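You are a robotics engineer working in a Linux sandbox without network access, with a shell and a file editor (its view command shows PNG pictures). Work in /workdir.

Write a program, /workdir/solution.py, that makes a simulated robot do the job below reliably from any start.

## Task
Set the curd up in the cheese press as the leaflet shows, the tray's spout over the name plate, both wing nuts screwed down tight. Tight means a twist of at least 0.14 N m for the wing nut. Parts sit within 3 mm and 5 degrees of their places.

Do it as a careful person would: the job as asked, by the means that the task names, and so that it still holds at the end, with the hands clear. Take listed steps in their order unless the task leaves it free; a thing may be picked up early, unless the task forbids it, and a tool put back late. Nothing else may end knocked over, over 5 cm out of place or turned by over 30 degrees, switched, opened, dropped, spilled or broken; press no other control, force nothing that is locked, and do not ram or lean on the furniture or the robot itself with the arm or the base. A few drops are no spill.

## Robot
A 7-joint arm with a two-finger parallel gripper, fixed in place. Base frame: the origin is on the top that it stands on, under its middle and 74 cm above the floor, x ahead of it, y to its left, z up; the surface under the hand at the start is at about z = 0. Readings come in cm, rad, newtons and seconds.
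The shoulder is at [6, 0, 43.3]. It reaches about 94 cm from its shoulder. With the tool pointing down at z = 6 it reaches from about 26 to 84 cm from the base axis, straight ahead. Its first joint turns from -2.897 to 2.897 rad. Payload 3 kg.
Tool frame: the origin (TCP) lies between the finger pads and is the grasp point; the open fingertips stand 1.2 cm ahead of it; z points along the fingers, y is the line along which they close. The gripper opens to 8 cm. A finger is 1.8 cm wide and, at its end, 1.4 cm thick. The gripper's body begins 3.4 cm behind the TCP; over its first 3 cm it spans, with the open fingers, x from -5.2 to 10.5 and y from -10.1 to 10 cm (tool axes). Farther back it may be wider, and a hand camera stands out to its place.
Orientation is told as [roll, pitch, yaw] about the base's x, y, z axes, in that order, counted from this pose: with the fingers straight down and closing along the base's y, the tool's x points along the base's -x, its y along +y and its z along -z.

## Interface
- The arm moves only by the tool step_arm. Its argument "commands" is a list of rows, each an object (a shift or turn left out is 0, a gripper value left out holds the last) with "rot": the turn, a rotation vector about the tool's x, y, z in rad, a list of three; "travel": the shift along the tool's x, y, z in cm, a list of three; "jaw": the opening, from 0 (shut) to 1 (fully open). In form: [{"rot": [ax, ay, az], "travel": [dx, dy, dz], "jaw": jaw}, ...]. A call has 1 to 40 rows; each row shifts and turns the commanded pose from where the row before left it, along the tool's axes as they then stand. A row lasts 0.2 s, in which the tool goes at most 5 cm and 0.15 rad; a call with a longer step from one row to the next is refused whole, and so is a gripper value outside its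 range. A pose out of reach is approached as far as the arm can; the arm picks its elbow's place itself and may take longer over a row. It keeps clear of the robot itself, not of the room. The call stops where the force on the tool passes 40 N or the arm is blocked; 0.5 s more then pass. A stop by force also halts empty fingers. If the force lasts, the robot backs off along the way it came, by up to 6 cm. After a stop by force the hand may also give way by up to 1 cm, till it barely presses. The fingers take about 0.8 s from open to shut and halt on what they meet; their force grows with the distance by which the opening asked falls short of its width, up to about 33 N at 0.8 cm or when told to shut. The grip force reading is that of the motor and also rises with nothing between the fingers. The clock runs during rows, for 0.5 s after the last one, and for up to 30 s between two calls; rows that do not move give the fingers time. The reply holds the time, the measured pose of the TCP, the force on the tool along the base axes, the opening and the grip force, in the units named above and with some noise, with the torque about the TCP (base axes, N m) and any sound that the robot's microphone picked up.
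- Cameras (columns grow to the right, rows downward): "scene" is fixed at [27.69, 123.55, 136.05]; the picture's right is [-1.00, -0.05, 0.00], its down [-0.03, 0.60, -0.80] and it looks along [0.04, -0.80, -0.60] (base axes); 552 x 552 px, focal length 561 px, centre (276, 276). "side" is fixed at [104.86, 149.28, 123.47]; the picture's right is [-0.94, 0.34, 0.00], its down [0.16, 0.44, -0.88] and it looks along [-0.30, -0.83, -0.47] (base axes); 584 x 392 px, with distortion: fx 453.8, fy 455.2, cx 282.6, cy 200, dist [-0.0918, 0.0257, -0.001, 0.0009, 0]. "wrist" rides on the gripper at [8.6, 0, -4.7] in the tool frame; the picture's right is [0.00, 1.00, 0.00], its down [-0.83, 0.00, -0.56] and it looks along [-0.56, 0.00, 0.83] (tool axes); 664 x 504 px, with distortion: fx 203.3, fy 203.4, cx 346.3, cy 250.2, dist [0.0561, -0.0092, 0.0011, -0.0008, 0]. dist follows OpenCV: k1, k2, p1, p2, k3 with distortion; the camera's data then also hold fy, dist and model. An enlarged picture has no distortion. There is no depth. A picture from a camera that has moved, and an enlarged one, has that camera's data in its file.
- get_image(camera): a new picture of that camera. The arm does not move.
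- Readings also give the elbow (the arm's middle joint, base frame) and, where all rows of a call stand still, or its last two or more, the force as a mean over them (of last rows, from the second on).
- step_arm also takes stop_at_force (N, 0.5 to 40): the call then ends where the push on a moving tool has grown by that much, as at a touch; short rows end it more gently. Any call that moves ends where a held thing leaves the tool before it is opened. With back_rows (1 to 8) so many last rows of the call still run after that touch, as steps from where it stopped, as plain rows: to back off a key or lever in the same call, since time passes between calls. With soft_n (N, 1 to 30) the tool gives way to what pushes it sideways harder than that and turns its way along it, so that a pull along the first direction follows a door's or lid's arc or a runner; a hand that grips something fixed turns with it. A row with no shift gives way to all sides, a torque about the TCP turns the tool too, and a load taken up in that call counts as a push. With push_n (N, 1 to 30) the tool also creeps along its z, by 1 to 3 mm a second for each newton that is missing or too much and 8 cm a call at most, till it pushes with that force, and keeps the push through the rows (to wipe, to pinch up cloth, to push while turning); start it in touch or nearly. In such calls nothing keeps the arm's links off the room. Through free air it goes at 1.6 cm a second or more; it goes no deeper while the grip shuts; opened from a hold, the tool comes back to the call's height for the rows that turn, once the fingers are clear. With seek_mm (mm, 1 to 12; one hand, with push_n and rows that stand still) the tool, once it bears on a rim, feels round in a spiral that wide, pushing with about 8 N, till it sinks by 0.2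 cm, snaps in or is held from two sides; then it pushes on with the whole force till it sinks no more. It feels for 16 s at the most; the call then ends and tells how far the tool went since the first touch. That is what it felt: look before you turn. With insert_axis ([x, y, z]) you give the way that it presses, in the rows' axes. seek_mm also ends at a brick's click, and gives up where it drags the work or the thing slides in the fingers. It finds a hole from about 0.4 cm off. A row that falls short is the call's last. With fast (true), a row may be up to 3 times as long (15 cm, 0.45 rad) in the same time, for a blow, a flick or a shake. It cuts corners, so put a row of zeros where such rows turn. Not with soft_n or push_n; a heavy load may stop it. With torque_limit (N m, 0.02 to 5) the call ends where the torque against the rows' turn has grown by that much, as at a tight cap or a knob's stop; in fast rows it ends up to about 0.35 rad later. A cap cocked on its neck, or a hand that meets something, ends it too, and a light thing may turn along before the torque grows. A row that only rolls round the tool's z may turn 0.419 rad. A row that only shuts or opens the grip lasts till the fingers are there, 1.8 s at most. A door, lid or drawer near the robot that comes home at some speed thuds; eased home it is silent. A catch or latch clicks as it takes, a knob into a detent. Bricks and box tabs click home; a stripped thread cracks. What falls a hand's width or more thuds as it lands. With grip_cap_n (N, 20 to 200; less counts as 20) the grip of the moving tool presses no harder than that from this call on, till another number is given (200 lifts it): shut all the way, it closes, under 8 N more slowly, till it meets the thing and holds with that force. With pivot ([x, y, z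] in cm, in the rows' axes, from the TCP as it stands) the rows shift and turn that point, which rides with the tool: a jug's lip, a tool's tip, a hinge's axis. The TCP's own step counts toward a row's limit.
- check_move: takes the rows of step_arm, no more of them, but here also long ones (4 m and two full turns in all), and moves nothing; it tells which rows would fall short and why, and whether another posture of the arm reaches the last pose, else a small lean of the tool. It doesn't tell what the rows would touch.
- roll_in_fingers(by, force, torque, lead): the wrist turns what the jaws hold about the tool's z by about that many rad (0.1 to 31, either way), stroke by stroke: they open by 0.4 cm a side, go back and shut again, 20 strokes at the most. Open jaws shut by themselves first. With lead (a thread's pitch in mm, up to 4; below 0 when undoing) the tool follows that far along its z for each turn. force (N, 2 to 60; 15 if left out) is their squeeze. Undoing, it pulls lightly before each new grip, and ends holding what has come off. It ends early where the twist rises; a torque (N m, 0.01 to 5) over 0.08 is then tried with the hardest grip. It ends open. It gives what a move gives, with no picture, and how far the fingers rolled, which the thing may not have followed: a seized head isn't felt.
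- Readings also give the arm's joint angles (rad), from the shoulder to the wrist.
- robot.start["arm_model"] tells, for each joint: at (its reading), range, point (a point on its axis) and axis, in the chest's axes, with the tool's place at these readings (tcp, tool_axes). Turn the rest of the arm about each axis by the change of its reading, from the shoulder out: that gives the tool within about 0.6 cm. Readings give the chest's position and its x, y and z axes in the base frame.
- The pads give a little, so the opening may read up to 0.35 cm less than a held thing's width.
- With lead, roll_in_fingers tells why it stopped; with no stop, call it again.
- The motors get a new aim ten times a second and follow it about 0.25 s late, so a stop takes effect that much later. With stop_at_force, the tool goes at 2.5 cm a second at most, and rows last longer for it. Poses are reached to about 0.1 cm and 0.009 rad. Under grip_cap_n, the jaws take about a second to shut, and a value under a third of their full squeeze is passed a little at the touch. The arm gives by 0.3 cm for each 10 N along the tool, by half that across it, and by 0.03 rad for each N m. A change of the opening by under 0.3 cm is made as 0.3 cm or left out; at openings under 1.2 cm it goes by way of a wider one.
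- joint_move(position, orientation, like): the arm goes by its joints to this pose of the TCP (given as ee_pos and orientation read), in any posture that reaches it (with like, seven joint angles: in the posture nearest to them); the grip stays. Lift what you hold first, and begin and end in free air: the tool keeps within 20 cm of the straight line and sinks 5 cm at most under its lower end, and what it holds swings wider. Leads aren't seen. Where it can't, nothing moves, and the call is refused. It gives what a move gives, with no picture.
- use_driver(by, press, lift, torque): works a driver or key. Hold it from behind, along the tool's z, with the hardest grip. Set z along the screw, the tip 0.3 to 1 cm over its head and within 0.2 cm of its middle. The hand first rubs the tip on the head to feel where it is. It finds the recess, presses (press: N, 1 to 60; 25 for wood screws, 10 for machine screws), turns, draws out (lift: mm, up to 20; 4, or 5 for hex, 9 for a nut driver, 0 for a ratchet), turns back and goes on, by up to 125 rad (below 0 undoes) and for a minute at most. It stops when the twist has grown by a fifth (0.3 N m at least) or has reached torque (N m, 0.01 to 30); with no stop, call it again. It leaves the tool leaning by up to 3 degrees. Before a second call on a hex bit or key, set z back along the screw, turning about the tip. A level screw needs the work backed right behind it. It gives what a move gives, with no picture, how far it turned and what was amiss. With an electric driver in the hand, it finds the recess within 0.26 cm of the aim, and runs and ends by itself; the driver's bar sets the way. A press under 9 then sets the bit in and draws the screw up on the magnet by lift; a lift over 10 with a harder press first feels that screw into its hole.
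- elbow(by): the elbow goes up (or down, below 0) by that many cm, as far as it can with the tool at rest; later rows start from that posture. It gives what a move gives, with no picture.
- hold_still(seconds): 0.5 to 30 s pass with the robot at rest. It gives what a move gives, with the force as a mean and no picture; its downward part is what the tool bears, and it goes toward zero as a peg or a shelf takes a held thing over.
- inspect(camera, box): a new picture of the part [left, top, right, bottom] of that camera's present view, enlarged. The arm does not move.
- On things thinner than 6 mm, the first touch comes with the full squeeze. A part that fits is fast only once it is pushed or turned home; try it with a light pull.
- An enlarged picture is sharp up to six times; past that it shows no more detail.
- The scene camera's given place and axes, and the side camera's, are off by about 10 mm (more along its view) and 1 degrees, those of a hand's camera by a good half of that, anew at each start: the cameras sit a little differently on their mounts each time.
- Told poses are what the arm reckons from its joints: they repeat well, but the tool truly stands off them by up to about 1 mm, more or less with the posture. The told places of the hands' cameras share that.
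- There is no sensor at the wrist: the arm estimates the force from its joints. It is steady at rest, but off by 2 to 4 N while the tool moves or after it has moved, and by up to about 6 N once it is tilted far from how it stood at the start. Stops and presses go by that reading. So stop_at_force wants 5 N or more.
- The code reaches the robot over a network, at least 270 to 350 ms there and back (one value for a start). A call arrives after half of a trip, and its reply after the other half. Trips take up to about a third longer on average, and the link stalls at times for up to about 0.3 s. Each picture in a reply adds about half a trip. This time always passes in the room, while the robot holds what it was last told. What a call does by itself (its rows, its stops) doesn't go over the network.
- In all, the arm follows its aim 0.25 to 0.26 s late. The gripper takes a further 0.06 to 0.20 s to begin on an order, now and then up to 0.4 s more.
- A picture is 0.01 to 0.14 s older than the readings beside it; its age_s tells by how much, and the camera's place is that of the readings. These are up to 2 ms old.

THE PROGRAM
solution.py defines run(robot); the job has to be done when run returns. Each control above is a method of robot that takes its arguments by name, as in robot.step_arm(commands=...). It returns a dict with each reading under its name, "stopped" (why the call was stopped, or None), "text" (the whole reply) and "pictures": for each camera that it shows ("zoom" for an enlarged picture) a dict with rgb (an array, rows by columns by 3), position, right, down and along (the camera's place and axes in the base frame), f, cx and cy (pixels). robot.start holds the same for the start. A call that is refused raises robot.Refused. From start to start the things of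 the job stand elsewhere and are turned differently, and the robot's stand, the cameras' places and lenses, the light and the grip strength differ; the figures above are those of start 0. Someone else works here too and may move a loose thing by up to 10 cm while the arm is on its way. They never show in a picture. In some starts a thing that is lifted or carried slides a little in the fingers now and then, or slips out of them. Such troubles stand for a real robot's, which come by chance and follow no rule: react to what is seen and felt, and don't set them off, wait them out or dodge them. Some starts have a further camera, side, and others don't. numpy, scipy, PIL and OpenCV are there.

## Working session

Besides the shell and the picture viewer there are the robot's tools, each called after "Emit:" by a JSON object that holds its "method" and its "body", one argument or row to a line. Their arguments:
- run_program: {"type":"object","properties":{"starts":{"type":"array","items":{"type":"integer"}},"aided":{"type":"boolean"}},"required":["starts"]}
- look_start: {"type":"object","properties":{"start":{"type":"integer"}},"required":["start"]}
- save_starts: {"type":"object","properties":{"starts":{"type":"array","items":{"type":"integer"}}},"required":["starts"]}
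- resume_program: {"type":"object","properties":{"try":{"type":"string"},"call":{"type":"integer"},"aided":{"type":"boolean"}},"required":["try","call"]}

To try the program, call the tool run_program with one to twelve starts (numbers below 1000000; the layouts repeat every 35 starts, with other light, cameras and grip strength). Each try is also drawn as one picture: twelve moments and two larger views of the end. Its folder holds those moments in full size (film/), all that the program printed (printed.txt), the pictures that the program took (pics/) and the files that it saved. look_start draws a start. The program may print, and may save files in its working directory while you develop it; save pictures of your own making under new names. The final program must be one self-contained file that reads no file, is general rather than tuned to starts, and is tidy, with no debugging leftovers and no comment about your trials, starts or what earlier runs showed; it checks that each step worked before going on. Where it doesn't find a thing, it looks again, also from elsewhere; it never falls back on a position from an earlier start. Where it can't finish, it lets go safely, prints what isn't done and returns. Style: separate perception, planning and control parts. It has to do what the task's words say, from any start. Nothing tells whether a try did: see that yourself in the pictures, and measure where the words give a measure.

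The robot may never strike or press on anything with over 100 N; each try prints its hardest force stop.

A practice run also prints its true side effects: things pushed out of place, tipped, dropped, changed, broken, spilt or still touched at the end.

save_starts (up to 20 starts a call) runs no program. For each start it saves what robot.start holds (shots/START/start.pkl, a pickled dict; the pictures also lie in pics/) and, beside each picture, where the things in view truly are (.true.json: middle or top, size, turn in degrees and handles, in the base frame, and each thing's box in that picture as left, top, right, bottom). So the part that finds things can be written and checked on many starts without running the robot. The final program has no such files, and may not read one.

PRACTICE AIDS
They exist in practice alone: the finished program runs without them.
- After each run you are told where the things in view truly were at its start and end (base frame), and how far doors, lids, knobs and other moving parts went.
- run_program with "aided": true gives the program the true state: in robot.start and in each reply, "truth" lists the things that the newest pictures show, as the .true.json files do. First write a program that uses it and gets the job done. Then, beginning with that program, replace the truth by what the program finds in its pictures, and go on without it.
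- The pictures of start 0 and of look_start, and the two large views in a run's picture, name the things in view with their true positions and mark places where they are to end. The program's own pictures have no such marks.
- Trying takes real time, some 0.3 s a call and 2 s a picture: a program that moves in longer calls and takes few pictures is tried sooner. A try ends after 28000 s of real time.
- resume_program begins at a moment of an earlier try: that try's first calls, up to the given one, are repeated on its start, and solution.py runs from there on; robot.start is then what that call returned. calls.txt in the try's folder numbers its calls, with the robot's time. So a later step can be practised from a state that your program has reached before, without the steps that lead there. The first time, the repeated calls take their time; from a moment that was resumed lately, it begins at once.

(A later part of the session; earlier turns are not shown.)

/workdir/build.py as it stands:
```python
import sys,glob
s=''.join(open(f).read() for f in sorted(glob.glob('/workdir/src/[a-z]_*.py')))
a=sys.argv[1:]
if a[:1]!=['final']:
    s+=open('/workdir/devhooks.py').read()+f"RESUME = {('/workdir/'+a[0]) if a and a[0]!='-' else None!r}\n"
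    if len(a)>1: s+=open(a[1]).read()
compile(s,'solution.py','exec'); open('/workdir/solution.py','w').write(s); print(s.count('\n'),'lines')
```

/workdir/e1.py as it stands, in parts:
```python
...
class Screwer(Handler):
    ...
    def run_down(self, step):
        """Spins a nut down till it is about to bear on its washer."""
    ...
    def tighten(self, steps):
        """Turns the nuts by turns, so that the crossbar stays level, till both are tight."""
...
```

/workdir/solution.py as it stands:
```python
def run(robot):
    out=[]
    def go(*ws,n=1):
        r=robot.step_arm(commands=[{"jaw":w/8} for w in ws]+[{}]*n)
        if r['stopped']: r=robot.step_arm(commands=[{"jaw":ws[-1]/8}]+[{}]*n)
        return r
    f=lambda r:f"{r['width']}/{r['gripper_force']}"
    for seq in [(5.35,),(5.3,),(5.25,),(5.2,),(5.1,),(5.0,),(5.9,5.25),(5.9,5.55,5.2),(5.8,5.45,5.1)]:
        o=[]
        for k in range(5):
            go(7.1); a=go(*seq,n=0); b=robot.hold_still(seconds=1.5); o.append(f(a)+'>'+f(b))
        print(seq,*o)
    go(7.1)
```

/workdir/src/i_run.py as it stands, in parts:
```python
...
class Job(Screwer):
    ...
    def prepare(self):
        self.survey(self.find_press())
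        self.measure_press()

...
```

```bash
cd /workdir; cat src/h_job.py src/h_screw.py src/i_run.py
```

```text
# ======================================================================================
# Control: handling the parts
# ======================================================================================

HOVER_GAP = 2.2
NUDGES = [(0, 0), (0, 0), (0.17, 0), (-0.17, 0), (0, 0.17), (0, -0.17), (0.33, 0), (-0.33, 0)]


class Handler(Rover):
    def hover_over(self, part, tool, opening):
        """The pose from which the fingers go straight to a grip, with their tips over the part."""
        out = self.planner.way_out(tool)
        depth = (part.corners @ out).max() - (tool(finger_points(opening)) @ out).min()
        return self.kinematics.within_span(tool.shifted(out * max(depth + 2, 4)), 0, FULL_STRETCH)

    def pick_up(self, kind, pick, views):
        """Takes a part as planned; tells False if a last look showed it lying otherwise."""
        arm, scene, grip = self.arm, self.scene, pick.grip
        part = Part(kind, pick.part)
        others = scene.others(part)
        hover = self.hover_over(part, pick.tool, grip.opening)
        arm.set_jaws(grip.opening)
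        self.travel(hover)
        if not arm.reaches([pick.tool]):
            self.planner.unreached.append(pick.tool)
            return False
        view, screens = self.look(padded(part, 1.5)), scene.screens + others
        seen = sharpened(part, [view, *views], scene.ground, screens, 0.25)[1]
        seen = fit(seen, [view], narrowing(0.2), slack(0.2, 0.01, 0.1, 1), screens)
        if likeness(seen, [view], screens, 0.4) < 0.6 * SURE:
            raise Setback(f"the {part.kind.name} has gone from under the hand")
        shift = (seen.pose @ grip.tool).twist_from(pick.tool)
        if abs(shift[2]) > 0.25 or np.linalg.norm(shift[:2]) > 0.5 or angle(seen.pose.axis,
                                                                            part.pose.axis) > 0.14:
            scene.loose = others + [seen]
            views.append(view)
            return False
        shift *= (1, 1, 0, 0, 0, 1)
        tool, hover = pick.tool.nudged(shift), hover.nudged(shift)
        arm.settle(hover, 0.1)
        out = unit(hover.p - tool.p)
        touched = arm.feel(tool.shifted(0.6 * out), GENTLE, 7) or arm.feel(tool, CREEP, 6)
        if touched and (arm.tool.p - tool.p) @ out > 0.3:
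            arm.follow([hover], 1.0)
            self.planner.unreached.append(pick.tool)
            raise Setback(f"the fingers met something on their way to the {part.kind.name}")
        arm.set_jaws(grip.width - part.kind.squeeze)
        if not -0.45 < arm.width - grip.width < 0.35:
            arm.set_jaws(grip.opening)
            arm.follow([hover], 1.0)
            raise Setback(f"the fingers did not close on the {part.kind.name} as they should")
        scene.loose, self.held = others, part.placed(grip.tool.inv())
        self.grip_width = arm.width
        if arm.follow([tool.shifted(out), hover], 1.0):
            raise Setback(f"the {part.kind.name} was not lifted")
        self.look_in_hand()
        return True

    def still_holds(self):
        if self.held and self.arm.width < max(0.08, 0.6 * self.grip_width):
            self.held = None
        return self.held is not None

    def look_in_hand(self, beside=np.zeros((0, 3))):
        """Notes how the held part sits between the pads now, and gives the view."""
        if not self.still_holds():
            raise Setback("the part has slipped from the fingers")
        expected = self.held.placed(self.arm.tool @ self.held.pose)
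        view = self.look(np.vstack([padded(expected, 1.0), beside]))
        score, part = in_hand(expected.placed(view.tool @ self.held.pose), view)
        if score > 0.3:
            self.held = part.placed(view.tool.inv() @ part.pose)
        elif self.held.kind.squeeze < 1:
            self.held = None
            raise Setback("the part is not seen in the fingers")
        return view

    @property
    def grip(self):
        return Grip(self.held.pose.inv(), self.arm.width, 0.0, True)

    def let_go(self, grip):
        """Opens the fingers and draws them away; gives the part as it was when let go."""
        arm = self.arm
        part = self.held.placed(arm.tool @ self.held.pose)
        arm.set_jaws(grip.release)
        self.held = None
        arm.follow([self.hover_over(part, arm.tool, grip.release)], 1.2)
        return part

    def put_aside(self, upright, avoid=()):
        """Sets the held part down on a free spot of the board."""
        arm, grip = self.arm, self.grip
        part = self.held.placed(arm.tool @ self.held.pose)
        plan = self.planner.putting_aside(part, self.scene.loose + list(avoid))
        put = plan(grip) if upright else Choice()
        put = put if put.tool else plan(grip, part.pose.R)
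        self.travel(put.tool and put.tool.shifted(3 * Z))
        self.look_in_hand()
        lowest = (put.tool @ self.held.pose)(part.shape.corners)[:, 2].min()
        tool = put.tool.shifted(Z * max(BOARD_TOP + 0.06 - lowest, -0.1))
        arm.feel(tool.shifted(0.7 * Z), GENTLE, 6) or arm.feel(tool, CREEP, 6)
        part = self.let_go(grip)
        self.scene.loose.append(part)
        return part

    def guide_for(self, step):
        """The body by which a step's part is lined up, and how far a fit may move it."""
        scene = self.scene
        top = scene.press.pose @ Pose([step.side * POST_X, 0, POST_TOP])
        if step.side or step.kind is CROSSBAR_KIND:
            return Body(POST_TIP if step.side else POST_PAIR, top), slack(0.2, 0.015, 0.1, 1)
        below = {FOLLOWER_KIND: MOULD_KIND, BLOCK_KIND: FOLLOWER_KIND}.get(step.kind)
        if below:
            return next(p for p in scene.stack if p.kind is below), slack(0.2, 0.03, 0.3, 1)
        return scene.press, slack(0.1, 0.02, 0.05, 0.4)

    def sight_seat(self, step):
        """With the part in hand over its seat, measures both; gives the seat's pose."""
        guide, leeway = self.guide_for(step)
        seat = seat_of(step, self.scene.press)
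        view = self.look_in_hand(padded(guide, 0.7) if guide.shape is not POST_TIP
                                 else around(guide.pose.p - 0.7 * Z, 1.3))
        screens = [self.held.placed(view.tool @ self.held.pose)] + [
            body for body in self.scene.stack if body.shape is not guide.shape]
        score, seen = refit(guide, [view], (0.5, 0.25, 0.12), leeway, screens, 0.15)
        if score < 0.2:
            raise Setback("the seat is not seen where it was")
        if guide.shape is PRESS:
            self.scene.press = seen
        return Pose(np.r_[seen.pose.p[:2], seat.p[2]],
                    seen.pose.R if guide.shape in (PRESS, POST_PAIR) else seat.R)

    def squared_to(self, seat):
        """The tool's pose that has the held part upright on a seat, turned as little as may be."""
        kind, R = self.held.kind, self.arm.tool.R @ self.held.pose.R
        if kind in (TRAY_KIND, CROSSBAR_KIND):
            R = max(seat.R @ yaws(kind.turns), key=lambda other: np.sum(other * R))
        return Pose(seat.p, swing(R[:, 2], Z) @ R) @ self.held.pose.inv()

    def insert(self, step):
        """Brings the held part down its guide onto its seat, and lets it go."""
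        arm, kind = self.arm, step.kind
        put = self.planner.insertion(step, self.grip)
        if not put.tool:
            raise Setback(f"the {kind.name} cannot be seated as it sits in the fingers")
        entry, drop = kind.entry - kind.seat, put.part.p[2] - seat_of(step, self.scene.press).p[2]
        to_lookout = Z * (entry + HOVER_GAP)
        if kind is CROSSBAR_KIND:
            to_lookout = to_lookout - 5.0 * self.scene.press.pose.R[:, 1]
        self.travel(put.tool.shifted(to_lookout - drop * Z))
        for nudge in NUDGES:
            tool = self.squared_to(self.sight_seat(step))
            if arm.miss(tool.shifted(to_lookout)) > 0.35:
                arm.settle(tool.shifted(to_lookout), 0.1)
                tool = self.squared_to(self.sight_seat(step))
            across = unit(tool.R[:, 1] * (1, 1, 0))
            aim = tool.shifted(nudge[0] * np.cross(Z, across) + nudge[1] * across)
            arm.settle(aim.shifted(Z * to_lookout[2]), 0.5)
            if self.lower(aim, entry, drop) and (kind is not NUT_KIND or self.start_thread(step)):
                return self.let_go(self.grip)
            arm.follow([arm.tool.shifted(Z * (tool.p[2] + to_lookout[2] - arm.tool.p[2]))], 1.0)
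            arm.settle(tool.shifted(to_lookout), 0.3)
        raise Setback(f"the {kind.name} does not go onto its seat")

    def lower(self, tool, entry, drop):
        """Lowers the hand to drop over a pose, past a guide's entry; tells if it got there."""
        arm, enough = self.arm, drop + self.held.kind.proud

        def height():
            return arm.tool.p[2] - tool.p[2]

        def sink(goal, step, force):
            while height() > enough or goal < drop:
                before = height()
                if not arm.feel(arm.tool.shifted((goal - before) * Z), step, force):
                    break
                if height() > before - 0.08 or height() < enough:
                    return False
            return True

        if not arm.feel(tool.shifted((entry + 0.6) * Z), GENTLE, 6):
            arm.settle(tool.shifted((entry + 0.6) * Z))
            if entry - drop < 1.3 or (sink(entry - 0.5, CREEP, 6) and sink(drop + 0.6, GENTLE, 10)):
                sink(drop - 0.08, CREEP, 6)
        if not self.still_holds():
            raise Setback("the part has slipped from the fingers")
        return height() < enough

    def start_thread(self, step):
        """Turns the held nut on the post's tip, and tells whether a light pull finds it fast."""
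        arm = self.arm
        nut = Pose((arm.tool @ self.held.pose).p)
        arm.follow([nut @ Pose(R=turn(-Z * a * DEG)) @ nut.inv() @ arm.tool for a in range(8, 65, 8)],
                   push_n=5, torque_limit=0.4)
        seated = arm.tool
        fast = arm.feel(seated.shifted(0.6 * Z), CREEP, 6)
        return bool(fast) and self.still_holds()

    def check_seat(self, step, part):
        """Looks whether a part that was let go sits in its place, and notes it as seated."""
        scene, kind = self.scene, step.kind
        seat = seat_of(step, scene.press)
        ideal = part.placed(Pose(np.r_[part.pose.p[:2], kind.seat],
                                 swing(part.pose.axis, Z) @ part.pose.R))
        views, sights = [], []
        for _ in range(2):
            views.append(self.look_from(
                around(ideal.middle + kind.shape.middle[2] * Z, 0.4), 12 + 1.2 * kind.shape.reach,
                padded(ideal, 1.0), slant=0.5, earlier=sights))
            sights.append(unit(ideal.middle - views[-1].eye.p))
        score, seen = best(refit(ideal.placed(ideal.pose.shifted(rise * Z)), views, (0.3, 0.12),
                                 slack(0.3, 0.2, 3, 3), scene.screens, 0.2) for rise in (0, 0.3))
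        off = seen.pose.p - seat.p
        if kind is TRAY_KIND:
            spout_side = by_its_spout(seen, views, scene.screens)[1].pose.R[:, 1]
            score *= angle(spout_side, seat.R[:, 1]) < 4 * DEG
        print(f"  seat check {kind.name}: {score:.2f} off {np.round(off, 2)} tilt {angle(seen.pose.axis, Z) / DEG:.1f}")
        if (score < 0.25 or np.linalg.norm(off[:2]) > 0.45 or abs(off[2]) > 0.5
                or angle(seen.pose.axis, Z) > (10 if step.side else 4) * DEG):
            raise Setback(f"the {kind.name} does not sit in its place")
        scene.seated[step] = scene.press.pose.inv() @ Pose(
            np.r_[seen.pose.p[:2], kind.seat], swing(seen.pose.axis, Z) @ seen.pose.R)
        scene.update()



# ======================================================================================
# Control: screwing the wing nuts down
# ======================================================================================

STROKE, WING_LAG = 210 * DEG, 40 * DEG
ROUND_HUB, CLEAR_OF_WINGS, OVER_NUT = 1.95, 5.2, 1.85
WASHER_TOP = WASHER_KIND.seat + 0.5
TIGHT = 0.2


def heading(R):
    return np.arctan2(R[1, 0], R[0, 0])


class Screwer(Handler):
    """Turns a nut half a turn a stroke: the pads stand loosely round its hub and push its wings."""

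    def nut_on(self, step):
        return Part(NUT_KIND, self.scene.press.pose @ self.scene.seated[step])

    def note_nut(self, step, pose):
        self.scene.seated[step] = self.scene.press.pose.inv() @ pose

    def stroke_pose(self, nut, left):
        """The tool on a nut, with so much of the stroke still before it."""
        kinematics = self.kinematics
        yaw = (kinematics.polar(nut.pose)[0] - (kinematics.low[6] + kinematics.high[6]) / 2
               - STROKE / 2 + left)
        return Pose(nut.pose.p + OVER_NUT * Z, tool_axes(yaw))

    def stroke_left(self, nut):
        return (heading(self.arm.tool.R) - heading(self.stroke_pose(nut, 0).R) + 1) % (2 * np.pi) - 1

    def measure_nut(self, step):
        """With the open fingers round a nut, looks at it from both ends of a stroke."""
        arm, nut, views = self.arm, self.nut_on(step), []
        for left in sorted((0.0, STROKE), key=lambda left: abs(left - self.stroke_left(nut))):
            arm.roll(self.stroke_left(nut) - left, 0.41, CLEAR_OF_WINGS)
            views.append(self.look(padded(nut, 0.9)))
        score, seen = best(refit(nut.turned(R), views, (0.4,), slack(0.3, 0.3, 0.3, 15), (), 0.4)
                           for R in yaws(8, np.pi))
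        if score < 0.3:
            raise Setback("the wing nut is not seen on its post")
        self.note_nut(step, Pose(seen.pose.p, turn(Z * heading(seen.pose.R))))

    def reach_round_nut(self, step):
        nut = self.nut_on(step)
        tool = self.stroke_pose(nut, 0.0)
        self.arm.set_jaws(CLEAR_OF_WINGS)
        self.travel(tool.shifted(3 * Z))
        if self.arm.feel(tool, GENTLE, 7):
            raise Setback("the fingers met something beside the wing nut")
        self.measure_nut(step)

    def stroke(self, step, pace, limit):
        """One stroke; gives the twist at its end and whether the limit ended it."""
        arm, nut = self.arm, self.nut_on(step)
        wings = heading(nut.pose.R) - heading(self.stroke_pose(nut, 0).R)
        left = min((wings - WING_LAG - 0.2) % np.pi + WING_LAG + 0.2, STROKE)
        arm.roll(self.stroke_left(nut) - left, 0.41, CLEAR_OF_WINGS)
        arm.settle(self.stroke_pose(nut, left), 0.09)
        stopped = arm.roll(left, pace, ROUND_HUB, torque_limit=limit)
        loaded = arm.torque[2]
        arm.set_jaws(CLEAR_OF_WINGS)
        turned = max(0.0, left - self.stroke_left(nut) - WING_LAG + max(0, (wings - left + 1) % np.pi - 1))
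        self.note_nut(step, Pose(nut.pose.p - Z * turned / (2 * np.pi) * THREAD_PITCH_MM / 10,
                                 turn(-Z * turned) @ nut.pose.R))
        return loaded - arm.torque[2], bool(stopped)

    def leave_nut(self):
        self.arm.set_jaws(CLEAR_OF_WINGS)
        self.arm.follow([self.arm.tool.shifted(4 * Z)], 1.5)
        self.scene.update()

    def run_down(self, step):
        """Spins a nut down till it is about to bear on its washer."""
        self.reach_round_nut(step)
        for count in range(1, 30):
            if self.scene.seated[step].p[2] < WASHER_TOP + 0.1 or self.stroke(step, 0.41, 0.3)[1]:
                break
            if count % 6 == 0:
                self.measure_nut(step)
        self.leave_nut()

    def tighten(self, steps):
        """Turns the nuts by turns, so that the crossbar stays level, till both are tight."""
        tight = set()
        for _ in range(14):
            for step in [s for s in steps if s not in tight]:
                self.reach_round_nut(step)
                for _ in range(4):
                    twist, stopped = self.stroke(step, 0.12, TIGHT)
                    if stopped and twist > 0.16:
                        tight.add(step)
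                        break
                self.measure_nut(step)
                self.leave_nut()


# ======================================================================================
# Control: the job
# ======================================================================================

class Job(Screwer):
    def carry_out(self, step):
        setbacks = 0
        while step not in self.scene.seated:
            try:
                self.attempt(step)
            except Setback as setback:
                setbacks += 1
                print(f"{step.kind.name}: {setback}")
                if setbacks > 6:
                    raise GiveUp(f"the {step.kind.name} could not be seated") from setback
                self.recover(setbacks)

    def attempt(self, step):
        noted = [part for part in self.scene.loose if part.kind is step.kind]
        if not noted:
            raise Setback("none is in sight")
        part, views = self.examine(noted[0])
        for _ in range(7):
            transfer = self.planner.transfer(part, step)
            if not transfer.pick:
                raise Setback("no way to take it was found")
            if not self.pick_up(step.kind, transfer.pick, views):
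                part = min((p for p in self.scene.loose if p.kind is step.kind),
                           key=lambda p: np.linalg.norm(p.middle - part.middle))
            elif transfer.to_seat:
                return self.check_seat(step, self.insert(step))
            else:
                part, views = self.examine(self.put_aside(transfer.put.part.axis[2] > 0.85))
        raise Setback("it was not brought into a good grip")

    def recover(self, setbacks):
        """Frees the hand and takes stock of the scene anew."""
        try:
            if self.still_holds():
                self.put_aside(True)
        except Setback as setback:
            print("While putting a part aside:", setback)
        if not self.still_holds():
            self.arm.set_jaws(max(self.arm.width, 3.0))
            self.survey(spread=1.0 + 0.25 * (setbacks % 3 == 0), slant=0.4 * (setbacks % 2 == 0))
            self.measure_press()

    def prepare(self):
        self.survey(self.find_press())
        self.measure_press()

    def run(self):
        self.prepare()
        for step in LEAFLET_STEPS:
            self.carry_out(step)
        for step in LEAFLET_STEPS[-2:]:
            self.run_down(step)
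        self.tighten(LEAFLET_STEPS[-2:])


def run(robot):
    Job(robot).run()
```

```bash
cd /workdir; cat devhooks.py dl.py mock.py t10.py t15.py
```

```text
# ---- development hooks (not in the final build)
import pickle as _pk, time as _tm, os as _os, traceback as _tb
from PIL import Image as _Im, ImageDraw as _Dr
cv2.setNumThreads(1)
np.set_printoptions(precision=2, suppress=True, linewidth=200)
_D = dict(n=0, calls=0, t=0.0, k=0)
_print = print
def print(*a):
    with open('log.txt', 'a') as f: _print(f"[{_D['calls']}|{_D['t']:.0f}]", *a, file=f)
class _Spy:
    def __init__(s, r): s.r = r; s.start = r.start; s.Refused = r.Refused
    def __getattr__(s, n):
        f = getattr(s.r, n)
        def g(**k):
            _D['calls'] += 1; r = f(**k); _D['t'] = r.get('time', _D['t'])
            if r.get('stopped'): print('     STOP', r['stopped'].split(';')[0].replace('stopped in ', '').replace('the force on the tool changed by as much as was asked', 'F')[:90], r.get('ee_pos'), r.get('contact_force'))
            if 'gripper_force' in r: _D['gf'] = r['gripper_force']
            if r.get('sound') or r.get('sounds') or 'heard' in r.get('text', ''): print('     SOUND', [l for l in r['text'].split('\n') if 'sound' in l or 'heard' in l])
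            if n == 'check_move' and 'short' in r['text']: print('     check', r['text'][:200])
            return r
        return g
def _ov(view, bodies, label, screens=()):
    im = np.ascontiguousarray((255 * np.clip(view.rgb / 255., 0, 1) ** .75).astype(np.uint8))
    for b, c in zip(bodies, [(255, 0, 255), (0, 255, 255)] * 9):
        (P,), T, (vis,) = b.shape.edges(b.pose.local([view.eye.p])); W = b.pose(P[vis])
        for u in view.project(W[view.shows(W, screens)]): cv2.circle(im, (int(u[0] * 16), int(u[1] * 16)), 18, c, -1, cv2.LINE_AA, 4)
    cv2.putText(im, f"{_D['calls']} {label}", (5, 28), 0, .9, (255, 255, 0), 2); _D['k'] += 1
    _Im.fromarray(im).save(f"ov_{_D['calls']:04d}_{_D['k'] % 10}_{label.split()[0]}.jpg", quality=85)
def _dump(name, **k):
    def enc(v):
        if isinstance(v, View): return ('View', {a: enc(b) for a, b in v.__dict__.items() if a not in ('screens', 'rgb')}, cv2.imencode('.png', v.rgb)[1], v.opening)
        if isinstance(v, Part): return ('Part', v.kind.name, v.pose.p, v.pose.R)
        if isinstance(v, Body): return ('Body', [n for n, s in globals().items() if s is v.shape][0], v.pose.p, v.pose.R)
        if isinstance(v, Pose): return ('Pose', v.p, v.R)
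        if isinstance(v, list): return [enc(x) for x in v]
        return v
    _pk.dump({a: enc(b) for a, b in k.items()}, open(name, 'wb'))
def _dec(v):
    if isinstance(v, list): return [_dec(x) for x in v]
    if isinstance(v, tuple) and v and isinstance(v[0], str):
        if v[0] == 'Pose': return Pose(*v[1:])
        if v[0] == 'Part': return Part([s.kind for s in LEAFLET_STEPS if s.kind.name == v[1]][0], Pose(*v[2:]))
        if v[0] == 'Body': return Body(globals()[v[1]], Pose(*v[2:]))
        if v[0] == 'View':
            w = View.__new__(View); w.__dict__.update({a: _dec(b) for a, b in v[1].items()}); w.rgb = cv2.imdecode(v[2], 1)
            w.screens = [Body(hand_shape(round(v[3], 1)), w.tool)]; return w
    return v
def _state(job):
    S = job.scene
    return dict(press=S.press, board=S.board, leaflets=S.leaflets, cloth=cv2.imencode('.png', np.uint8(S.cloth.heights * 20))[1], centre=S.cloth.centre, loose=S.loose,
                seated=[[LEAFLET_STEPS.index(s), p] for s, p in S.seated.items()], mount=job.arm.mount, grey=job.grey)
def _scene(d):
    S = Scene(d['press']); S.board, S.leaflets, S.loose = d['board'], d['leaflets'], d['loose']; S.cloth = Relief(d['centre']); S.cloth.heights[:] = cv2.imdecode(d['cloth'], 0) / 20
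    S.seated = {LEAFLET_STEPS[i]: p for i, p in d['seated']}; S.update(); return S
def _load(f): return {a: _dec(b) for a, b in _pk.load(open(f, 'rb')).items()}
def _desc(job, p):
    B = job.scene.press.pose; return f"{p.kind.name} at {B.local(p.middle)} axis {B.R.T @ p.pose.axis}"
def _wrap(owner, name):
    def deco(f):
        old = owner[name] if isinstance(owner, dict) else getattr(owner, name)
        new = lambda *a, **k: f(old, *a, **k)
        owner.__setitem__(name, new) if isinstance(owner, dict) else setattr(owner, name, new)
    return deco
@_wrap(View, '__init__')
def _(old, s, pic, tcp, opening, *a): s.opening = opening; old(s, pic, tcp, opening, *a)
@_wrap(Rover, 'look')
def _(old, s, *a, **k): v = old(s, *a, **k); _D['views'] = _D.get('views', [])[-5:] + [v]; return v
@_wrap(Rover, 'survey')
def _(old, s, *a, **k):
    old(s, *a, **k); print('SURVEY', [f"{p.kind.name[:3]}{s.scene.press.pose.local(p.middle)[:2].round()}" for p in s.scene.loose])
    _dump(f"survey_{_D['calls']}.pkl", views=_D['views'], **_state(s))
@_wrap(Rover, 'measure_press')
def _(old, s):
    old(s); P = s.scene.press; print('press', P.pose.p, round(rotvec(P.pose.R)[2] / DEG, 2), round(support(P, _D['views'][-2:], s.scene.stack, .4), 2))
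@_wrap(Rover, 'examine')
def _(old, s, rough):
    try: p, views = old(s, rough)
    except Setback:
        _dump(f"exam_{_D['calls']}.pkl", views=_D['views'][-3:], part=rough, **_state(s)); _ov(_D['views'][-1], [rough], 'notfound'); raise
    _dump(f"exam_{_D['calls']}.pkl", views=views, part=p, **_state(s))
    print(' exam', _desc(s, p), [round(float(likeness(p, [v], s.scene.screens)), 2) for v in views]); _ov(views[-1], [p], 'exam'); return p, views
@_wrap(Planner, 'transfer')
def _(old, s, part, step):
    t = _tm.process_time(); r = old(s, part, step)
    if r.pick: print(f"  plan seat={r.to_seat} {r.pick.cost:.1f}+{r.put.cost:.1f} tilt {angle(r.pick.tool.axis, -Z) / DEG:.0f}>{angle(r.put.tool.axis, -Z) / DEG:.0f} lean {angle(r.put.part.axis, Z) / DEG:.0f} grip {r.pick.grip.tool.p} w {r.pick.grip.width:.1f} cpu {_tm.process_time() - t:.0f}")
    return r
@_wrap(globals(), 'in_hand')
def _(old, e, view):
    sc, p = old(e, view); d = p.pose.twist_from(e.pose); T = view.tool.R.T
    print(f"  hand {sc:.2f} d {T @ (p.middle - e.middle)} rot {(T @ d[3:] / DEG).round(1)} w {view.opening}"); _ov(view, [p], 'hand')
    _dump(f"hand_{_D['calls']}.pkl", view=view, expected=e, part=p); return sc, p
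@_wrap(Handler, 'sight_seat')
def _(old, s, step):
    a = seat_of(step, s.scene.press); g = s.guide_for(step)[0]; r = old(s, step); print('  seat shift', r.p - a.p)
    _dump(f"seat_{_D['calls']}.pkl", view=_D['views'][-1], guide=g, held=s.held, **_state(s))
    if g.shape is not PRESS: _ov(_D['views'][-1], [g.placed(Pose(np.r_[r.p[:2], g.pose.p[2]], g.pose.R))], 'guide')
    return r
@_wrap(Handler, 'lower')
def _(old, s, tool, entry, drop):
    r = old(s, tool, entry, drop); print('  lower', r, s.arm.tool.p - tool.p, 'drop', round(drop, 2), 'F', s.arm.force); return r
@_wrap(Handler, 'check_seat')
def _(old, s, step, part):
    try: old(s, step, part); _ov(_D['views'][-1], [s.scene.stack[-1]], 'seated', s.scene.screens[:-1])
    finally: _dump(f"check_{_D['calls']}.pkl", views=_D['views'][-2:], part=part, **_state(s))
@_wrap(Screwer, 'start_thread')
def _(old, s, step):
    z = s.arm.tool.p[2]; r = old(s, step); print('  thread', r, round(s.arm.tool.p[2] - z, 2), s.arm.force, s.arm.torque); return r
@_wrap(Screwer, 'measure_nut')
def _(old, s, step):
    a = s.nut_on(step)
    try: old(s, step)
    finally: _dump(f"nut_{_D['calls']}.pkl", views=_D['views'][-2:], part=a, **_state(s))
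    b = s.nut_on(step); print(f"  nut {step.side} z {b.pose.p[2]:.2f} d {b.pose.p - a.pose.p} dyaw {((heading(b.pose.R) - heading(a.pose.R)) / DEG + 90) % 180 - 90:.0f} sup {support(b, _D['views'][-2:], (), .4):.2f} q {s.arm.joints}"); _ov(_D['views'][-1], [b], 'nut')
@_wrap(Screwer, 'stroke')
def _(old, s, step, pace, limit):
    r = old(s, step, pace, limit); print(f"   stroke {step.side} z {s.nut_on(step).pose.p[2]:.2f} twist {r[0]:.2f} {r[1]} left {s.stroke_left(s.nut_on(step)) / DEG:.0f} {_D.get('loaded')}"); return r
@_wrap(Arm, 'roll')
def _(old, s, *a, **k):
    r = old(s, *a, **k); _D['loaded'] = f"T {s.torque[2]} F {s.force} w {s.width} gf {_D['gf']}"; return r
@_wrap(Screwer, 'run_down')
def _(old, s, step):
    _dump(f"state_{_D['calls']}.pkl", **_state(s)); print('RUNDOWN', step.side); old(s, step)
@_wrap(Screwer, 'tighten')
def _(old, s, steps):
    _dump(f"state_{_D['calls']}.pkl", **_state(s)); print('TIGHTEN'); old(s, steps)
@_wrap(Job, 'carry_out')
def _(old, s, step):
    if step not in s.scene.seated: _dump(f"state_{_D['calls']}.pkl", **_state(s)); print('STEP', step.kind.name, step.side, f'cpu {_tm.process_time():.0f}')
    old(s, step)
@_wrap(Job, 'prepare')
def _(old, s):
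    if not RESUME: return old(s)
    d = _load(RESUME); s.scene = _scene(d); s.planner = Planner(s.kinematics, s.scene); s.arm.mount, s.grey = d['mount'], d['grey']
@_wrap(globals(), 'run')
def _(old, robot):
    r = _Spy(robot)
    if RESUME:
        _D['calls'] = int(RESUME.split('_')[-1][:-4]); st = _pk.load(open('/workdir/shots/%d/start.pkl' % (int(RESUME.split('start')[1].split('/')[0]) % 35), 'rb'))
        r.start = {**st, **robot.start, 'pictures': st['pictures'], 'chest position': st['chest position'], 'chest axes': st['chest axes']}
    try: old(r)
    except Exception as e: print(_tb.format_exc()[-1200:]); _print(repr(e))
    print('END cpu', round(_tm.process_time()))
# offline: full source + dev loaders
import sys,glob,time,pickle
for f in sorted(glob.glob('/workdir/src/[a-z]_*.py')): exec(compile(open(f).read(),f,'exec'))
_h=open('/workdir/devhooks.py').read(); _p=print
exec(_h[:_h.index('@_wrap(View')]); print=_p
_d=open('/workdir/dv.py').read(); exec(_d[_d.index('from mont'):])
# kinematic mock with stubbed vision: catches plain code errors in the control part.  usage: mock.py survey.pkl start
import sys,os,pickle,glob
os.makedirs('/tmp/mock',exist_ok=True); os.chdir('/tmp/mock')
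if os.path.exists('log.txt'): os.remove('log.txt')
exec(open('/workdir/solution.py').read())
st=pickle.load(open(f'/workdir/shots/{sys.argv[2]}/start.pkl','rb')); d=_load('/workdir/'+sys.argv[1])
class Rob:
    class Refused(Exception): pass
    def __init__(s): s.start=st; s.T=Pose(st['ee_pos'],Rotation.from_euler('xyz',st['orientation']).as_matrix()@FINGERS_DOWN); s.w=8; s.t=0; s.n=0
    def rep(s,stop=None): return {'ee_pos':s.T.p.round(2).tolist(),'orientation':Rotation.from_matrix(s.T.R@FINGERS_DOWN).as_euler('xyz').tolist(),'width':s.w,'joint angles':[0]*7,'contact_force':[0,0,0],'ft_torque':[0,0,.3*(s.w<3)],'stopped':stop,'time':s.t,'gripper_force':0,'text':''}
    def step_arm(s,commands,**o):
        assert 1<=len(commands)<=40; import json; json.dumps(commands); json.dumps(o)
        for r in commands:
            a,t=np.array(r.get('rot',[0,0,0])),np.array(r.get('travel',[0,0,0])); s.t+=.2
            assert np.linalg.norm(t)<=5 and np.linalg.norm(a)<=(.419 if not a[:2].any() and not t.any() else .15),r
            s.T=s.T@Pose(t,turn(a))
            if 'jaw' in r:
                assert 0<=r['jaw']<=1; s.w=max(8*r['jaw'],G.get('w',0) if r['jaw']*8<G.get('w',0) else 0)
        if 'torque_limit' in o and 'push_n' not in o and abs(commands[1]['rot'][2])<.2:
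            s.n+=1
            if s.n>9: return s.rep('torque')
        if G.get('pull') and 'stop_at_force' in o: G['pull']=0; return s.rep('force')
        if 'push_n' in o: G['pull']=1
        return s.rep()
    def hold_still(s,seconds): return s.rep()
    def check_move(s,commands): return {'text':'every row is in reach'}
    def inspect(s,**k): return {'pictures':{'zoom':s.get_image()['pictures']['wrist']}}
    def get_image(s,**k):
        R=s.T.R@CAMERA_IN_TOOL.R; return {'pictures':{'wrist':{**{a:b for a,b in st['pictures']['wrist'].items() if a!='dist'},'right':R[:,0],'down':R[:,1],'along':R[:,2]}}}
G={}
_ov=_dump=lambda *a,**k:None
fit=lambda b,*a,**k:b; support=lambda *a,**k:.8; likeness=lambda *a,**k:.8; locate=lambda kind,place,*a,**k:(.8,min((p for p in J[0].scene.loose if p.kind is kind),key=lambda p:np.linalg.norm(p.middle-place)))
by_its_spout=lambda t,*a:(.5,t); sharpened=lambda p,*a,**k:(.8,p); J=[]
def prep(s): J.append(s); s.scene=_scene(d); s.planner=Planner(s.kinematics,s.scene)
Job.prepare=prep
Scene.note_loose_parts=lambda *a:None
_pu=Handler.pick_up
def pu(s,kind,pick,*a,**k): G['w']=pick.grip.width; return _pu(s,kind,pick,*a,**k)
Handler.pick_up=pu
_lg=Handler.let_go
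def lg(s,*a,**k):
    G['w']=0; p=_lg(s,*a,**k)
    return p if p.pose.axis[2]>.99 else p.placed(Pose(np.r_[p.middle[:2],1.2]))
Handler.let_go=lg
if len(sys.argv)>3: exec(open('/workdir/'+sys.argv[3]).read())
run(Rob())
# offline planning on the truth of all layouts
from dv import *
from truth import things
W=pickle.load(open('worlds.pkl','rb'))
K={s.kind.name:s.kind for s in LEAFLET_STEPS}
from gt import NAMES
def world(s,sign):
    T=things(s); bed=[t for t in T if t['name']=='cheese press bed']
    if not bed: return None
    B=Pose([*bed[0]['centre'][:2],0],turn(Z*bed[0]['yaw']*DEG)); S=Scene(Body(PRESS,B))
    w=W.get(s) or W[2]; P0=Pose(*w['press']); S.leaflets=[Body(LEAFLET,B@P0.inv()@Pose(*w['leaf']))]
    if s in W: S.cloth.heights[:]=w['cloth']
    S.update()
    for t in T:
        if t['name'] not in NAMES: continue
        kind=[k for n,k in K.items() if NAMES[t['name']] in n][0]; c=np.array(t['centre']); tl=t['tilt']*DEG; R=turn(Z*t['yaw']*DEG); l=B.local(c)
        out=B.R@unit([np.sign(l[0])*(abs(l[0])>31),np.sign(l[1]+2)*(abs(l[1]+2)>13),0])
        if kind is NUT_KIND:
            a=[R@turn(X*tl*g) for g in (sign,-sign)]
            R=a[0] if abs(t['tilt']-90)<8 or not tl else max(a,key=lambda r:(r[:,2]@out)*np.sign(t['tilt']-90))
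        elif t['tilt']>60: R=R@turn(X*tl)
        elif kind is CROSSBAR_KIND: R=max([R@turn(X*tl*g) for g in SIDES],key=lambda r:r[:,2]@out)
        elif tl: R=turn(np.cross(Z,out)*tl)@R
        p=Part(kind,Pose(c-R@kind.shape.middle,R)); p=laid_flat(p,S.ground) if t['tilt'] in(0,90) and laid_flat(p,S.ground) else p
        S.loose.append(p)
    if sum(p.kind is WASHER_KIND for p in S.loose)<2:
        S.loose=[p for p in S.loose if p.kind is not WASHER_KIND]+[Part(WASHER_KIND,B@Pose([x,1,2])) for x in(17,24)]
    return S
def apply(S,part,r):
    S.loose.remove(part)
    if r.to_seat: return None
    p=Part(part.kind,r.put.part)
    if angle(p.pose.axis,Z)<40*DEG: p=p.turned(swing(p.pose.axis,Z)); p=p.placed(p.pose.shifted(Z*(1.2-p.pose.p[2])))
    else: p=p.turned(swing(p.pose.axis,unit(p.pose.axis*(1,1,0)))); p=laid_flat(p,S.ground) or p
    S.loose.append(p); return p
if __name__=='__main__':
  for s in map(int,sys.argv[2:]):
    S=world(s,int(sys.argv[1]))
    if not S: continue
    pl=Planner(Kinematics(pickle.load(open(f'shots/{s}/start.pkl','rb'))),S); o=''; t00=time.time()
    for p in list(S.loose):
        av=pl.shut_in_later(p,[x for x in LEAFLET_STEPS if x.kind is p.kind][-1])
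        if av:
            r=pl.relocation(p,avoid=av); o+=f' EARLY {p.kind.name} {r.cost:.1f}'
            if r.pick: o+=str(S.press.pose.local(apply(S,p,r).middle).round())
    for step in LEAFLET_STEPS:
        ps=[p for p in S.loose if p.kind is step.kind]; e=''; 
        for rep in range(4):
            if not ps: break
            t0=time.time(); part=ps[0]; r=pl.transfer(part,step)
            if not r.pick: e+='!!FAIL'; S.loose.remove(part); break
            if r.cost>3.5 or time.time()-t0>4 or not r.to_seat: e+=f'({r.pick.cost:.1f}+{r.put.cost:.1f})'+(f'[{time.time()-t0:.0f}s]' if time.time()-t0>4 else '')+('P' if r.pick.grip not in part.kind.grips else '')
            p=apply(S,part,r)
            if not p: break
            ps=[p]; e+=f'>{angle(r.put.part.axis,Z)/DEG:.0f}'
        if e: o+=' '+step.kind.name[:3]+e
        S.seated[step]=Pose([step.side*POST_X,0,step.kind.seat]); S.update()
    print(s,o,f'{time.time()-t00:.0f}s',flush=True)
exec(open('/workdir/dl.py').read())
K=Kinematics(pickle.load(open('shots/0/start.pkl','rb'))); ims=[]
for n in (519,538,557,577):
    d=_load(f'runs/012_start0/exam_{n}.pkl'); p=d['part']; S=_scene(d); P=Planner(K,S)
    print(n,'roll',round(np.degrees(np.arcsin(p.pose.R[2,0])),1),'low',p.corners[:,2].min().round(2),'mid',p.middle[2].round(2))
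    ims+= [overlay(v,[p],size=300) for v in d['views']]
    if n!=557: continue
    cost=P.hand_cost(S.others(p),[p]); plan=P.putting_aside(p,S.others(p))
    for g in NUT_KIND.grips:
        if g.final or abs(abs(g.tool.R[0,1])-1)>.001: continue
        T=[a@g.tool for a in alike(p)]; T=[t for t in T if t.R[2,2]<-.55]
        tl=np.degrees(angle(g.tool.axis,-Z))
        if T and 25<tl<75 and round(tl)%10==0 and g.tool.axis[1]>0: print(round(tl),g.tool.p,[round(float(c),1) for c in cost(g.opening,g.width)(T)],'tip',round(T[0](finger_points(g.width))[:,2].min()-1.2,2),'put',round(plan(g).cost,1))
mont(ims,cols=4)
```

```bash
cd /workdir; ls runs/012_start0/state_*; grep -n "" runs/012_start0/log.txt | sed -n '150,230p' | cut -c1-220
```

```text
runs/012_start0/state_24.pkl
runs/012_start0/state_253.pkl
runs/012_start0/state_283.pkl
runs/012_start0/state_309.pkl
runs/012_start0/state_335.pkl
runs/012_start0/state_366.pkl
runs/012_start0/state_424.pkl
runs/012_start0/state_454.pkl
runs/012_start0/state_484.pkl
runs/012_start0/state_515.pkl
runs/012_start0/state_52.pkl
runs/012_start0/state_704.pkl
150:[477|927]   lower True [-0.03 -0.04 -0.02] drop 0.0 F [-0.1  0.7  1.5]
151:[484|945]   seat check washer: 0.89 off [-0.1   0.06  0.02] tilt 0.4
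152:[484|945] STEP washer 1 cpu 108
153:[488|955]  exam washer at [16.97  0.95  2.3 ] axis [ 0. -0.  1.] [0.87, 0.55]
154:[488|955]   plan seat=True 0.6+0.2 tilt 0>0 lean 0 grip [0.  0.  0.7] w 2.4 cpu 0
155:[499|974]   hand 0.87 d [-0.09  0.01  0.  ] rot [-0.1  0.1  0. ] w 2.28
156:[501|978]   hand 0.88 d [-0.01  0.    0.01] rot [ 0.1  0.1 -0. ] w 2.28
157:[501|978]   seat shift [-0.04  0.09  0.  ]
158:[509|989]   lower True [ 0.04  0.01 -0.05] drop 0.0 F [-0.7  0.5  1.5]
159:[515|999]   seat check washer: 0.85 off [-0.03  0.11  0.02] tilt 0.5
160:[515|999] STEP wing nut -1 cpu 111
161:[519|1008]  exam wing nut at [32.55 -5.97  2.05] axis [ 0.34  0.94 -0.01] [0.9, 0.83]
162:[519|1008]   plan seat=False 2.1+0.3 tilt 45>45 lean 90 grip [-0.71  0.6   1.14] w 3.5 cpu 2
163:[528|1025]   hand 0.92 d [-0.15 -0.   -0.03] rot [ 0.2 -0.1 -0.3] w 3.34
164:[530|1034]   hand 0.90 d [ 0.01  0.   -0.01] rot [-0.1  0.1  0. ] w 3.34
165:[538|1050]  exam wing nut at [-22.49 -11.12   2.1 ] axis [-0.42  0.91  0.01] [0.9, 0.65]
166:[538|1050]   plan seat=False 1.6+0.1 tilt 0>0 lean 90 grip [-0.73  1.03  1.33] w 3.5 cpu 1
167:[547|1069]   hand 0.83 d [0.04 0.01 0.08] rot [-0.6  0.6 -0.8] w 3.29
168:[549|1073]   hand 0.82 d [-0.01  0.01  0.02] rot [ 0.1 -0.6 -0.3] w 3.29
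169:[557|1089]  exam wing nut at [-22.98 -12.39   2.11] axis [-0.98 -0.19 -0.01] [0.92, 0.75]
170:[557|1089]   plan seat=False 1.6+0.1 tilt 0>0 lean 90 grip [-0.73  1.04  1.31] w 3.5 cpu 1
171:[567|1109]   hand 0.81 d [-0.05  0.   -0.02] rot [ 0.3 -0.  -0.8] w 3.29
172:[569|1113]   hand 0.82 d [ 0.01  0.   -0.01] rot [ 0.1 -0.  -0.1] w 3.29
173:[577|1129]  exam wing nut at [-22.53 -13.12   2.13] axis [-0.55 -0.83 -0.  ] [0.91, 0.65]
174:[577|1129]   plan seat=False 1.7+0.1 tilt 0>0 lean 90 grip [-0.74  1.02  1.31] w 3.5 cpu 1
175:[587|1149]   hand 0.84 d [0.02 0.   0.03] rot [ 1.7 -0.7 -0.6] w 3.26
176:[589|1155]   hand 0.83 d [-0.02  0.    0.02] rot [-0.1  0.6  0. ] w 3.26
177:[597|1170]  exam wing nut at [-22.19 -10.95   2.08] axis [-0.2   0.98  0.  ] [0.89, 0.87]
178:[597|1170]   plan seat=False 1.7+0.1 tilt 0>0 lean 90 grip [-0.75  1.02  1.31] w 3.5 cpu 1
179:[606|1189]   hand 0.84 d [0.01 0.01 0.05] rot [-0.1  0.5 -0.4] w 3.29
180:[608|1194]   hand 0.81 d [-0.01  0.01  0.  ] rot [-0.1 -0.3 -0.2] w 3.29
181:[616|1209]  exam wing nut at [-22.96 -12.66   2.1 ] axis [-0.9  -0.44  0.  ] [0.88, 0.83]
182:[616|1209]   plan seat=False 1.7+0.1 tilt 0>0 lean 90 grip [-0.74  1.02  1.32] w 3.5 cpu 1
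183:[626|1229]   hand 0.81 d [0.02 0.01 0.08] rot [-0.4 -0.  -0.6] w 3.26
184:[628|1233]   hand 0.83 d [-0.01 -0.    0.01] rot [-0.3 -0.1 -0.3] w 3.26
185:[636|1250]  exam wing nut at [-22.78 -11.38   2.12] axis [-0.67  0.74 -0.  ] [0.91, 0.38]
186:[636|1250]   plan seat=False 1.7+0.1 tilt 0>0 lean 90 grip [-0.75  1.02  1.31] w 3.5 cpu 1
187:[646|1268]   hand 0.90 d [ 0.05 -0.    0.06] rot [ 0.2  0.5 -0.2] w 3.29
188:[648|1274]   hand 0.90 d [-0.01  0.01  0.01] rot [ 0.  -0.1 -0.1] w 3.29
189:[656|1289]  exam wing nut at [-20.97 -12.2    2.11] axis [ 1.   -0.06 -0.01] [0.83, 0.65]
190:[656|1289] wing nut: it was not brought into a good grip
191:[669|1313] SURVEY ['win[26. -9.]', 'win[-21. -12.]']
192:[673|1324] press [49.69  1.76 -0.09] -135.05 0.69
193:[677|1335]  exam wing nut at [25.93 -8.44  2.28] axis [ 0. -0.  1.] [0.81, 0.82]
194:[677|1335]   plan seat=True 2.1+0.2 tilt 10>10 lean 0 grip [-0.15  0.    1.54] w 1.6 cpu 0
195:[687|1357]   hand 0.82 d [-0.1  -0.    0.09] rot [-0.1 -0.2 -0.4] w 1.61
196:[690|1371]   hand 0.74 d [ 0.02  0.01 -0.03] rot [-0.1 -0.3 -0. ] w 1.61
197:[690|1371]   seat shift [0.01 0.03 0.  ]
198:[696|1379]      STOP row 6: F [55.98, 7.62, 19.78] [-0.4, -0.5, -0.2]
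199:[696|1379]   lower True [ 0.05 -0.02  0.2 ] drop 0.0 F [-0.4 -0.5 -0.2]
200:[698|1384]      STOP row 4: F [55.7, 7.55, 19.75] [-0.1, -0.9, 0.0]
201:[698|1384]   thread True -0.03 [-0.1 -0.9  0. ] [0.38 0.06 0.  ]
202:[704|1393]   seat check wing nut: 0.83 off [-0.03  0.02  0.16] tilt 0.8
203:[704|1393] STEP wing nut 1 cpu 157
204:[708|1402]  exam wing nut at [-20.95 -12.16   2.09] axis [ 1.   -0.06 -0.01] [0.81, 0.83]
205:[708|1402]   plan seat=False 1.7+0.1 tilt 0>0 lean 90 grip [-0.73  1.03  1.31] w 3.5 cpu 1
206:[717|1417]   hand 0.90 d [0.   0.   0.07] rot [ 0.5  0.1 -1.2] w 3.29
207:[719|1423]   hand 0.89 d [-0.01 -0.01  0.01] rot [-0.2  0.  -0.3] w 3.29
208:[727|1442]  exam wing nut at [-22.71 -12.75   2.09] axis [-0.74 -0.68 -0.  ] [0.87, 0.9]
209:[727|1442]   plan seat=False 1.7+0.1 tilt 0>0 lean 90 grip [-0.75  1.03  1.31] w 3.5 cpu 1
210:[736|1459]   hand 0.83 d [-0.02  0.   -0.02] rot [-0.1  0.1 -0.2] w 3.29
211:[738|1463]   hand 0.83 d [ 0. -0.  0.] rot [-0.1  0.4  0.1] w 3.29
212:[746|1480]  exam wing nut at [-21.37 -12.97   2.12] axis [ 0.46 -0.89 -0.  ] [0.91, 0.75]
213:[746|1480]   plan seat=False 1.7+0.1 tilt 0>0 lean 90 grip [-0.75  1.02  1.31] w 3.5 cpu 1
214:[756|1498]   hand 0.82 d [0.07 0.   0.06] rot [-0.2  0.4 -0.4] w 3.26
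215:[758|1507]   hand 0.82 d [-0.01  0.    0.01] rot [-0.   0.2 -0.2] w 3.26
216:[766|1526]  exam wing nut at [-21.74 -10.94   2.12] axis [ 0.29  0.96 -0.01] [0.77, 0.74]
217:[766|1526]   plan seat=False 1.7+0.1 tilt 0>0 lean 91 grip [-0.75  1.03  1.3 ] w 3.5 cpu 1
218:[776|1544]   hand 0.88 d [-0.05  0.01  0.06] rot [-0.7 -0.3 -0.9] w 3.26
219:[778|1547]   hand 0.89 d [-0.02 -0.    0.01] rot [-0.3  0.1 -0.4] w 3.26
220:[786|1563]  exam wing nut at [-21.87 -11.09   2.09] axis [ 0.01  1.   -0.01] [0.86, 0.78]
221:[786|1563]   plan seat=False 1.8+0.1 tilt 0>0 lean 90 grip [-0.77  1.01  1.29] w 3.5 cpu 1
222:[796|1581]   hand 0.83 d [0.05 0.01 0.11] rot [ 0.1  0.2 -0.9] w 3.24
223:[798|1584]   hand 0.84 d [-0.01  0.01  0.01] rot [-0.3 -0.2 -0.4] w 3.24
224:[806|1600]  exam wing nut at [-22.8  -11.32   2.08] axis [-0.71  0.71  0.  ] [0.9, 0.77]
225:[806|1600]   plan seat=False 1.7+0.1 tilt 0>0 lean 90 grip [-0.63  1.06  1.34] w 3.4 cpu 1
226:[815|1618]   hand 0.84 d [ 0.05 -0.    0.04] rot [-0.1  0.3  0.1] w 3.24
227:[817|1623]   hand 0.84 d [-0.02 -0.    0.02] rot [0.2 0.  0.2] w 3.24
228:[825|1638]  exam wing nut at [-22.41 -13.06   2.11] axis [-0.51 -0.86 -0.  ] [0.91, 0.7]
229:[825|1638]   plan seat=False 1.9+0.1 tilt 25>25 lean 90 grip [-0.97  0.83  0.86] w 3.5 cpu 1
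230:[835|1659]   hand 0.81 d [ 0.09 -0.    0.02] rot [ 0.3 -1.2 -0.1] w 3.29
```

```bash
cd /workdir; cat > x_screw.py <<'E'
def _run(s):
    s.prepare(); st = LEAFLET_STEPS[-2]
    s.run_down(st); s.tighten([st])
Job.run = _run
E
python3 build.py runs/012_start0/state_704.pkl x_screw.py
```

```text
2533 lines
```

Emit:
{"method": "resume_program", "body": {
  "try": "012_start0",
  "call": 704
}}

```text
start 0: the program ran to its end; ended at 1563 s after 80 calls; force stops 0; side effects: none; picture: runs/014_start0/film.png
truly, at the start (base frame, cm): whey tray middle [68.8, 11.1, 2.3], turned -135.0 degrees; drained curd middle [76.2, 19.4, 3.6], turned -150.0 degrees; cheese mould middle [50.8, 20.9, 4.5], turned 159.0 degrees; follower disc middle [58.8, 37.9, 2.5], turned -91.0 degrees; pressure block middle [59.8, -13.0, 1.4], turned -163.0 degrees; press crossbar middle [37.5, 12.7, 1.9], turned -82.0 degrees; press spring middle [43.4, -12.7, 2.6], turned -99.0 degrees; thick washer middle [38.5, -11.0, 2.3], turned -135.0 degrees; press spring middle [44.0, -22.1, 2.6], turned -79.0 degrees; thick washer middle [33.6, -15.9, 2.3], turned -135.0 degrees; wing nut middle [22.3, -17.3, 2.1], turned 25.0 degrees; wing nut middle [25.5, -10.6, 2.3], turned -135.0 degrees; cheese press bed middle [49.9, 1.8, 9.7], turned -135.0 degrees; grey dairy board middle [48.4, 3.2, 1.3], turned -135.0 degrees; yellow t-shirt middle [57.5, -28.5, 3.2], its own corners (two of the hem, then the upper outer ends) [[53.0, -24.4, 0.2], [57.2, -27.8, 0.1], [52.8, -38.0, 0.1], [59.4, -19.4, 0.1]], the middle of its top edge [62.7, -35.0, 0.3], 19% lying open; cheese press leaflet middle [86.8, 2.8, 13.3], turned -135.0 degrees
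truly, at the end (base frame, cm): whey tray middle [49.0, 2.5, 4.8], turned -135.0 degrees; drained curd middle [49.6, 1.7, 6.5], turned -117.0 degrees; cheese mould middle [49.9, 1.7, 7.4], turned -96.0 degrees; follower disc middle [49.8, 1.8, 10.5], turned -46.0 degrees; pressure block middle [49.7, 1.8, 11.3], turned 131.0 degrees; press crossbar middle [49.9, 1.7, 13.4], turned -135.0 degrees; press spring middle [43.8, -4.3, 15.5], turned -159.0 degrees; thick washer middle [43.8, -4.2, 17.1], turned -153.0 degrees; press spring middle [55.8, 7.8, 15.5], turned -156.0 degrees; thick washer middle [55.8, 7.8, 17.1], turned -1.0 degrees; wing nut middle [56.1, 25.2, 2.0], turned -48.0 degrees; wing nut middle [55.9, 7.8, 18.5], turned 134.0 degrees; cheese press bed middle [49.8, 1.8, 9.7], turned -135.0 degrees; grey dairy board middle [48.4, 3.2, 1.3], turned -135.0 degrees; cheese press leaflet middle [86.8, 2.8, 13.3], turned -135.0 degrees; yellow t-shirt middle [57.5, -28.5, 3.2], its own corners (two of the hem, then the upper outer ends) [[53.0, -24.4, 0.2], [57.2, -27.8, 0.1], [52.8, -38.0, 0.1], [59.4, -19.4, 0.1]], the middle of its top edge [62.7, -35.0, 0.3], 19% lying open
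```

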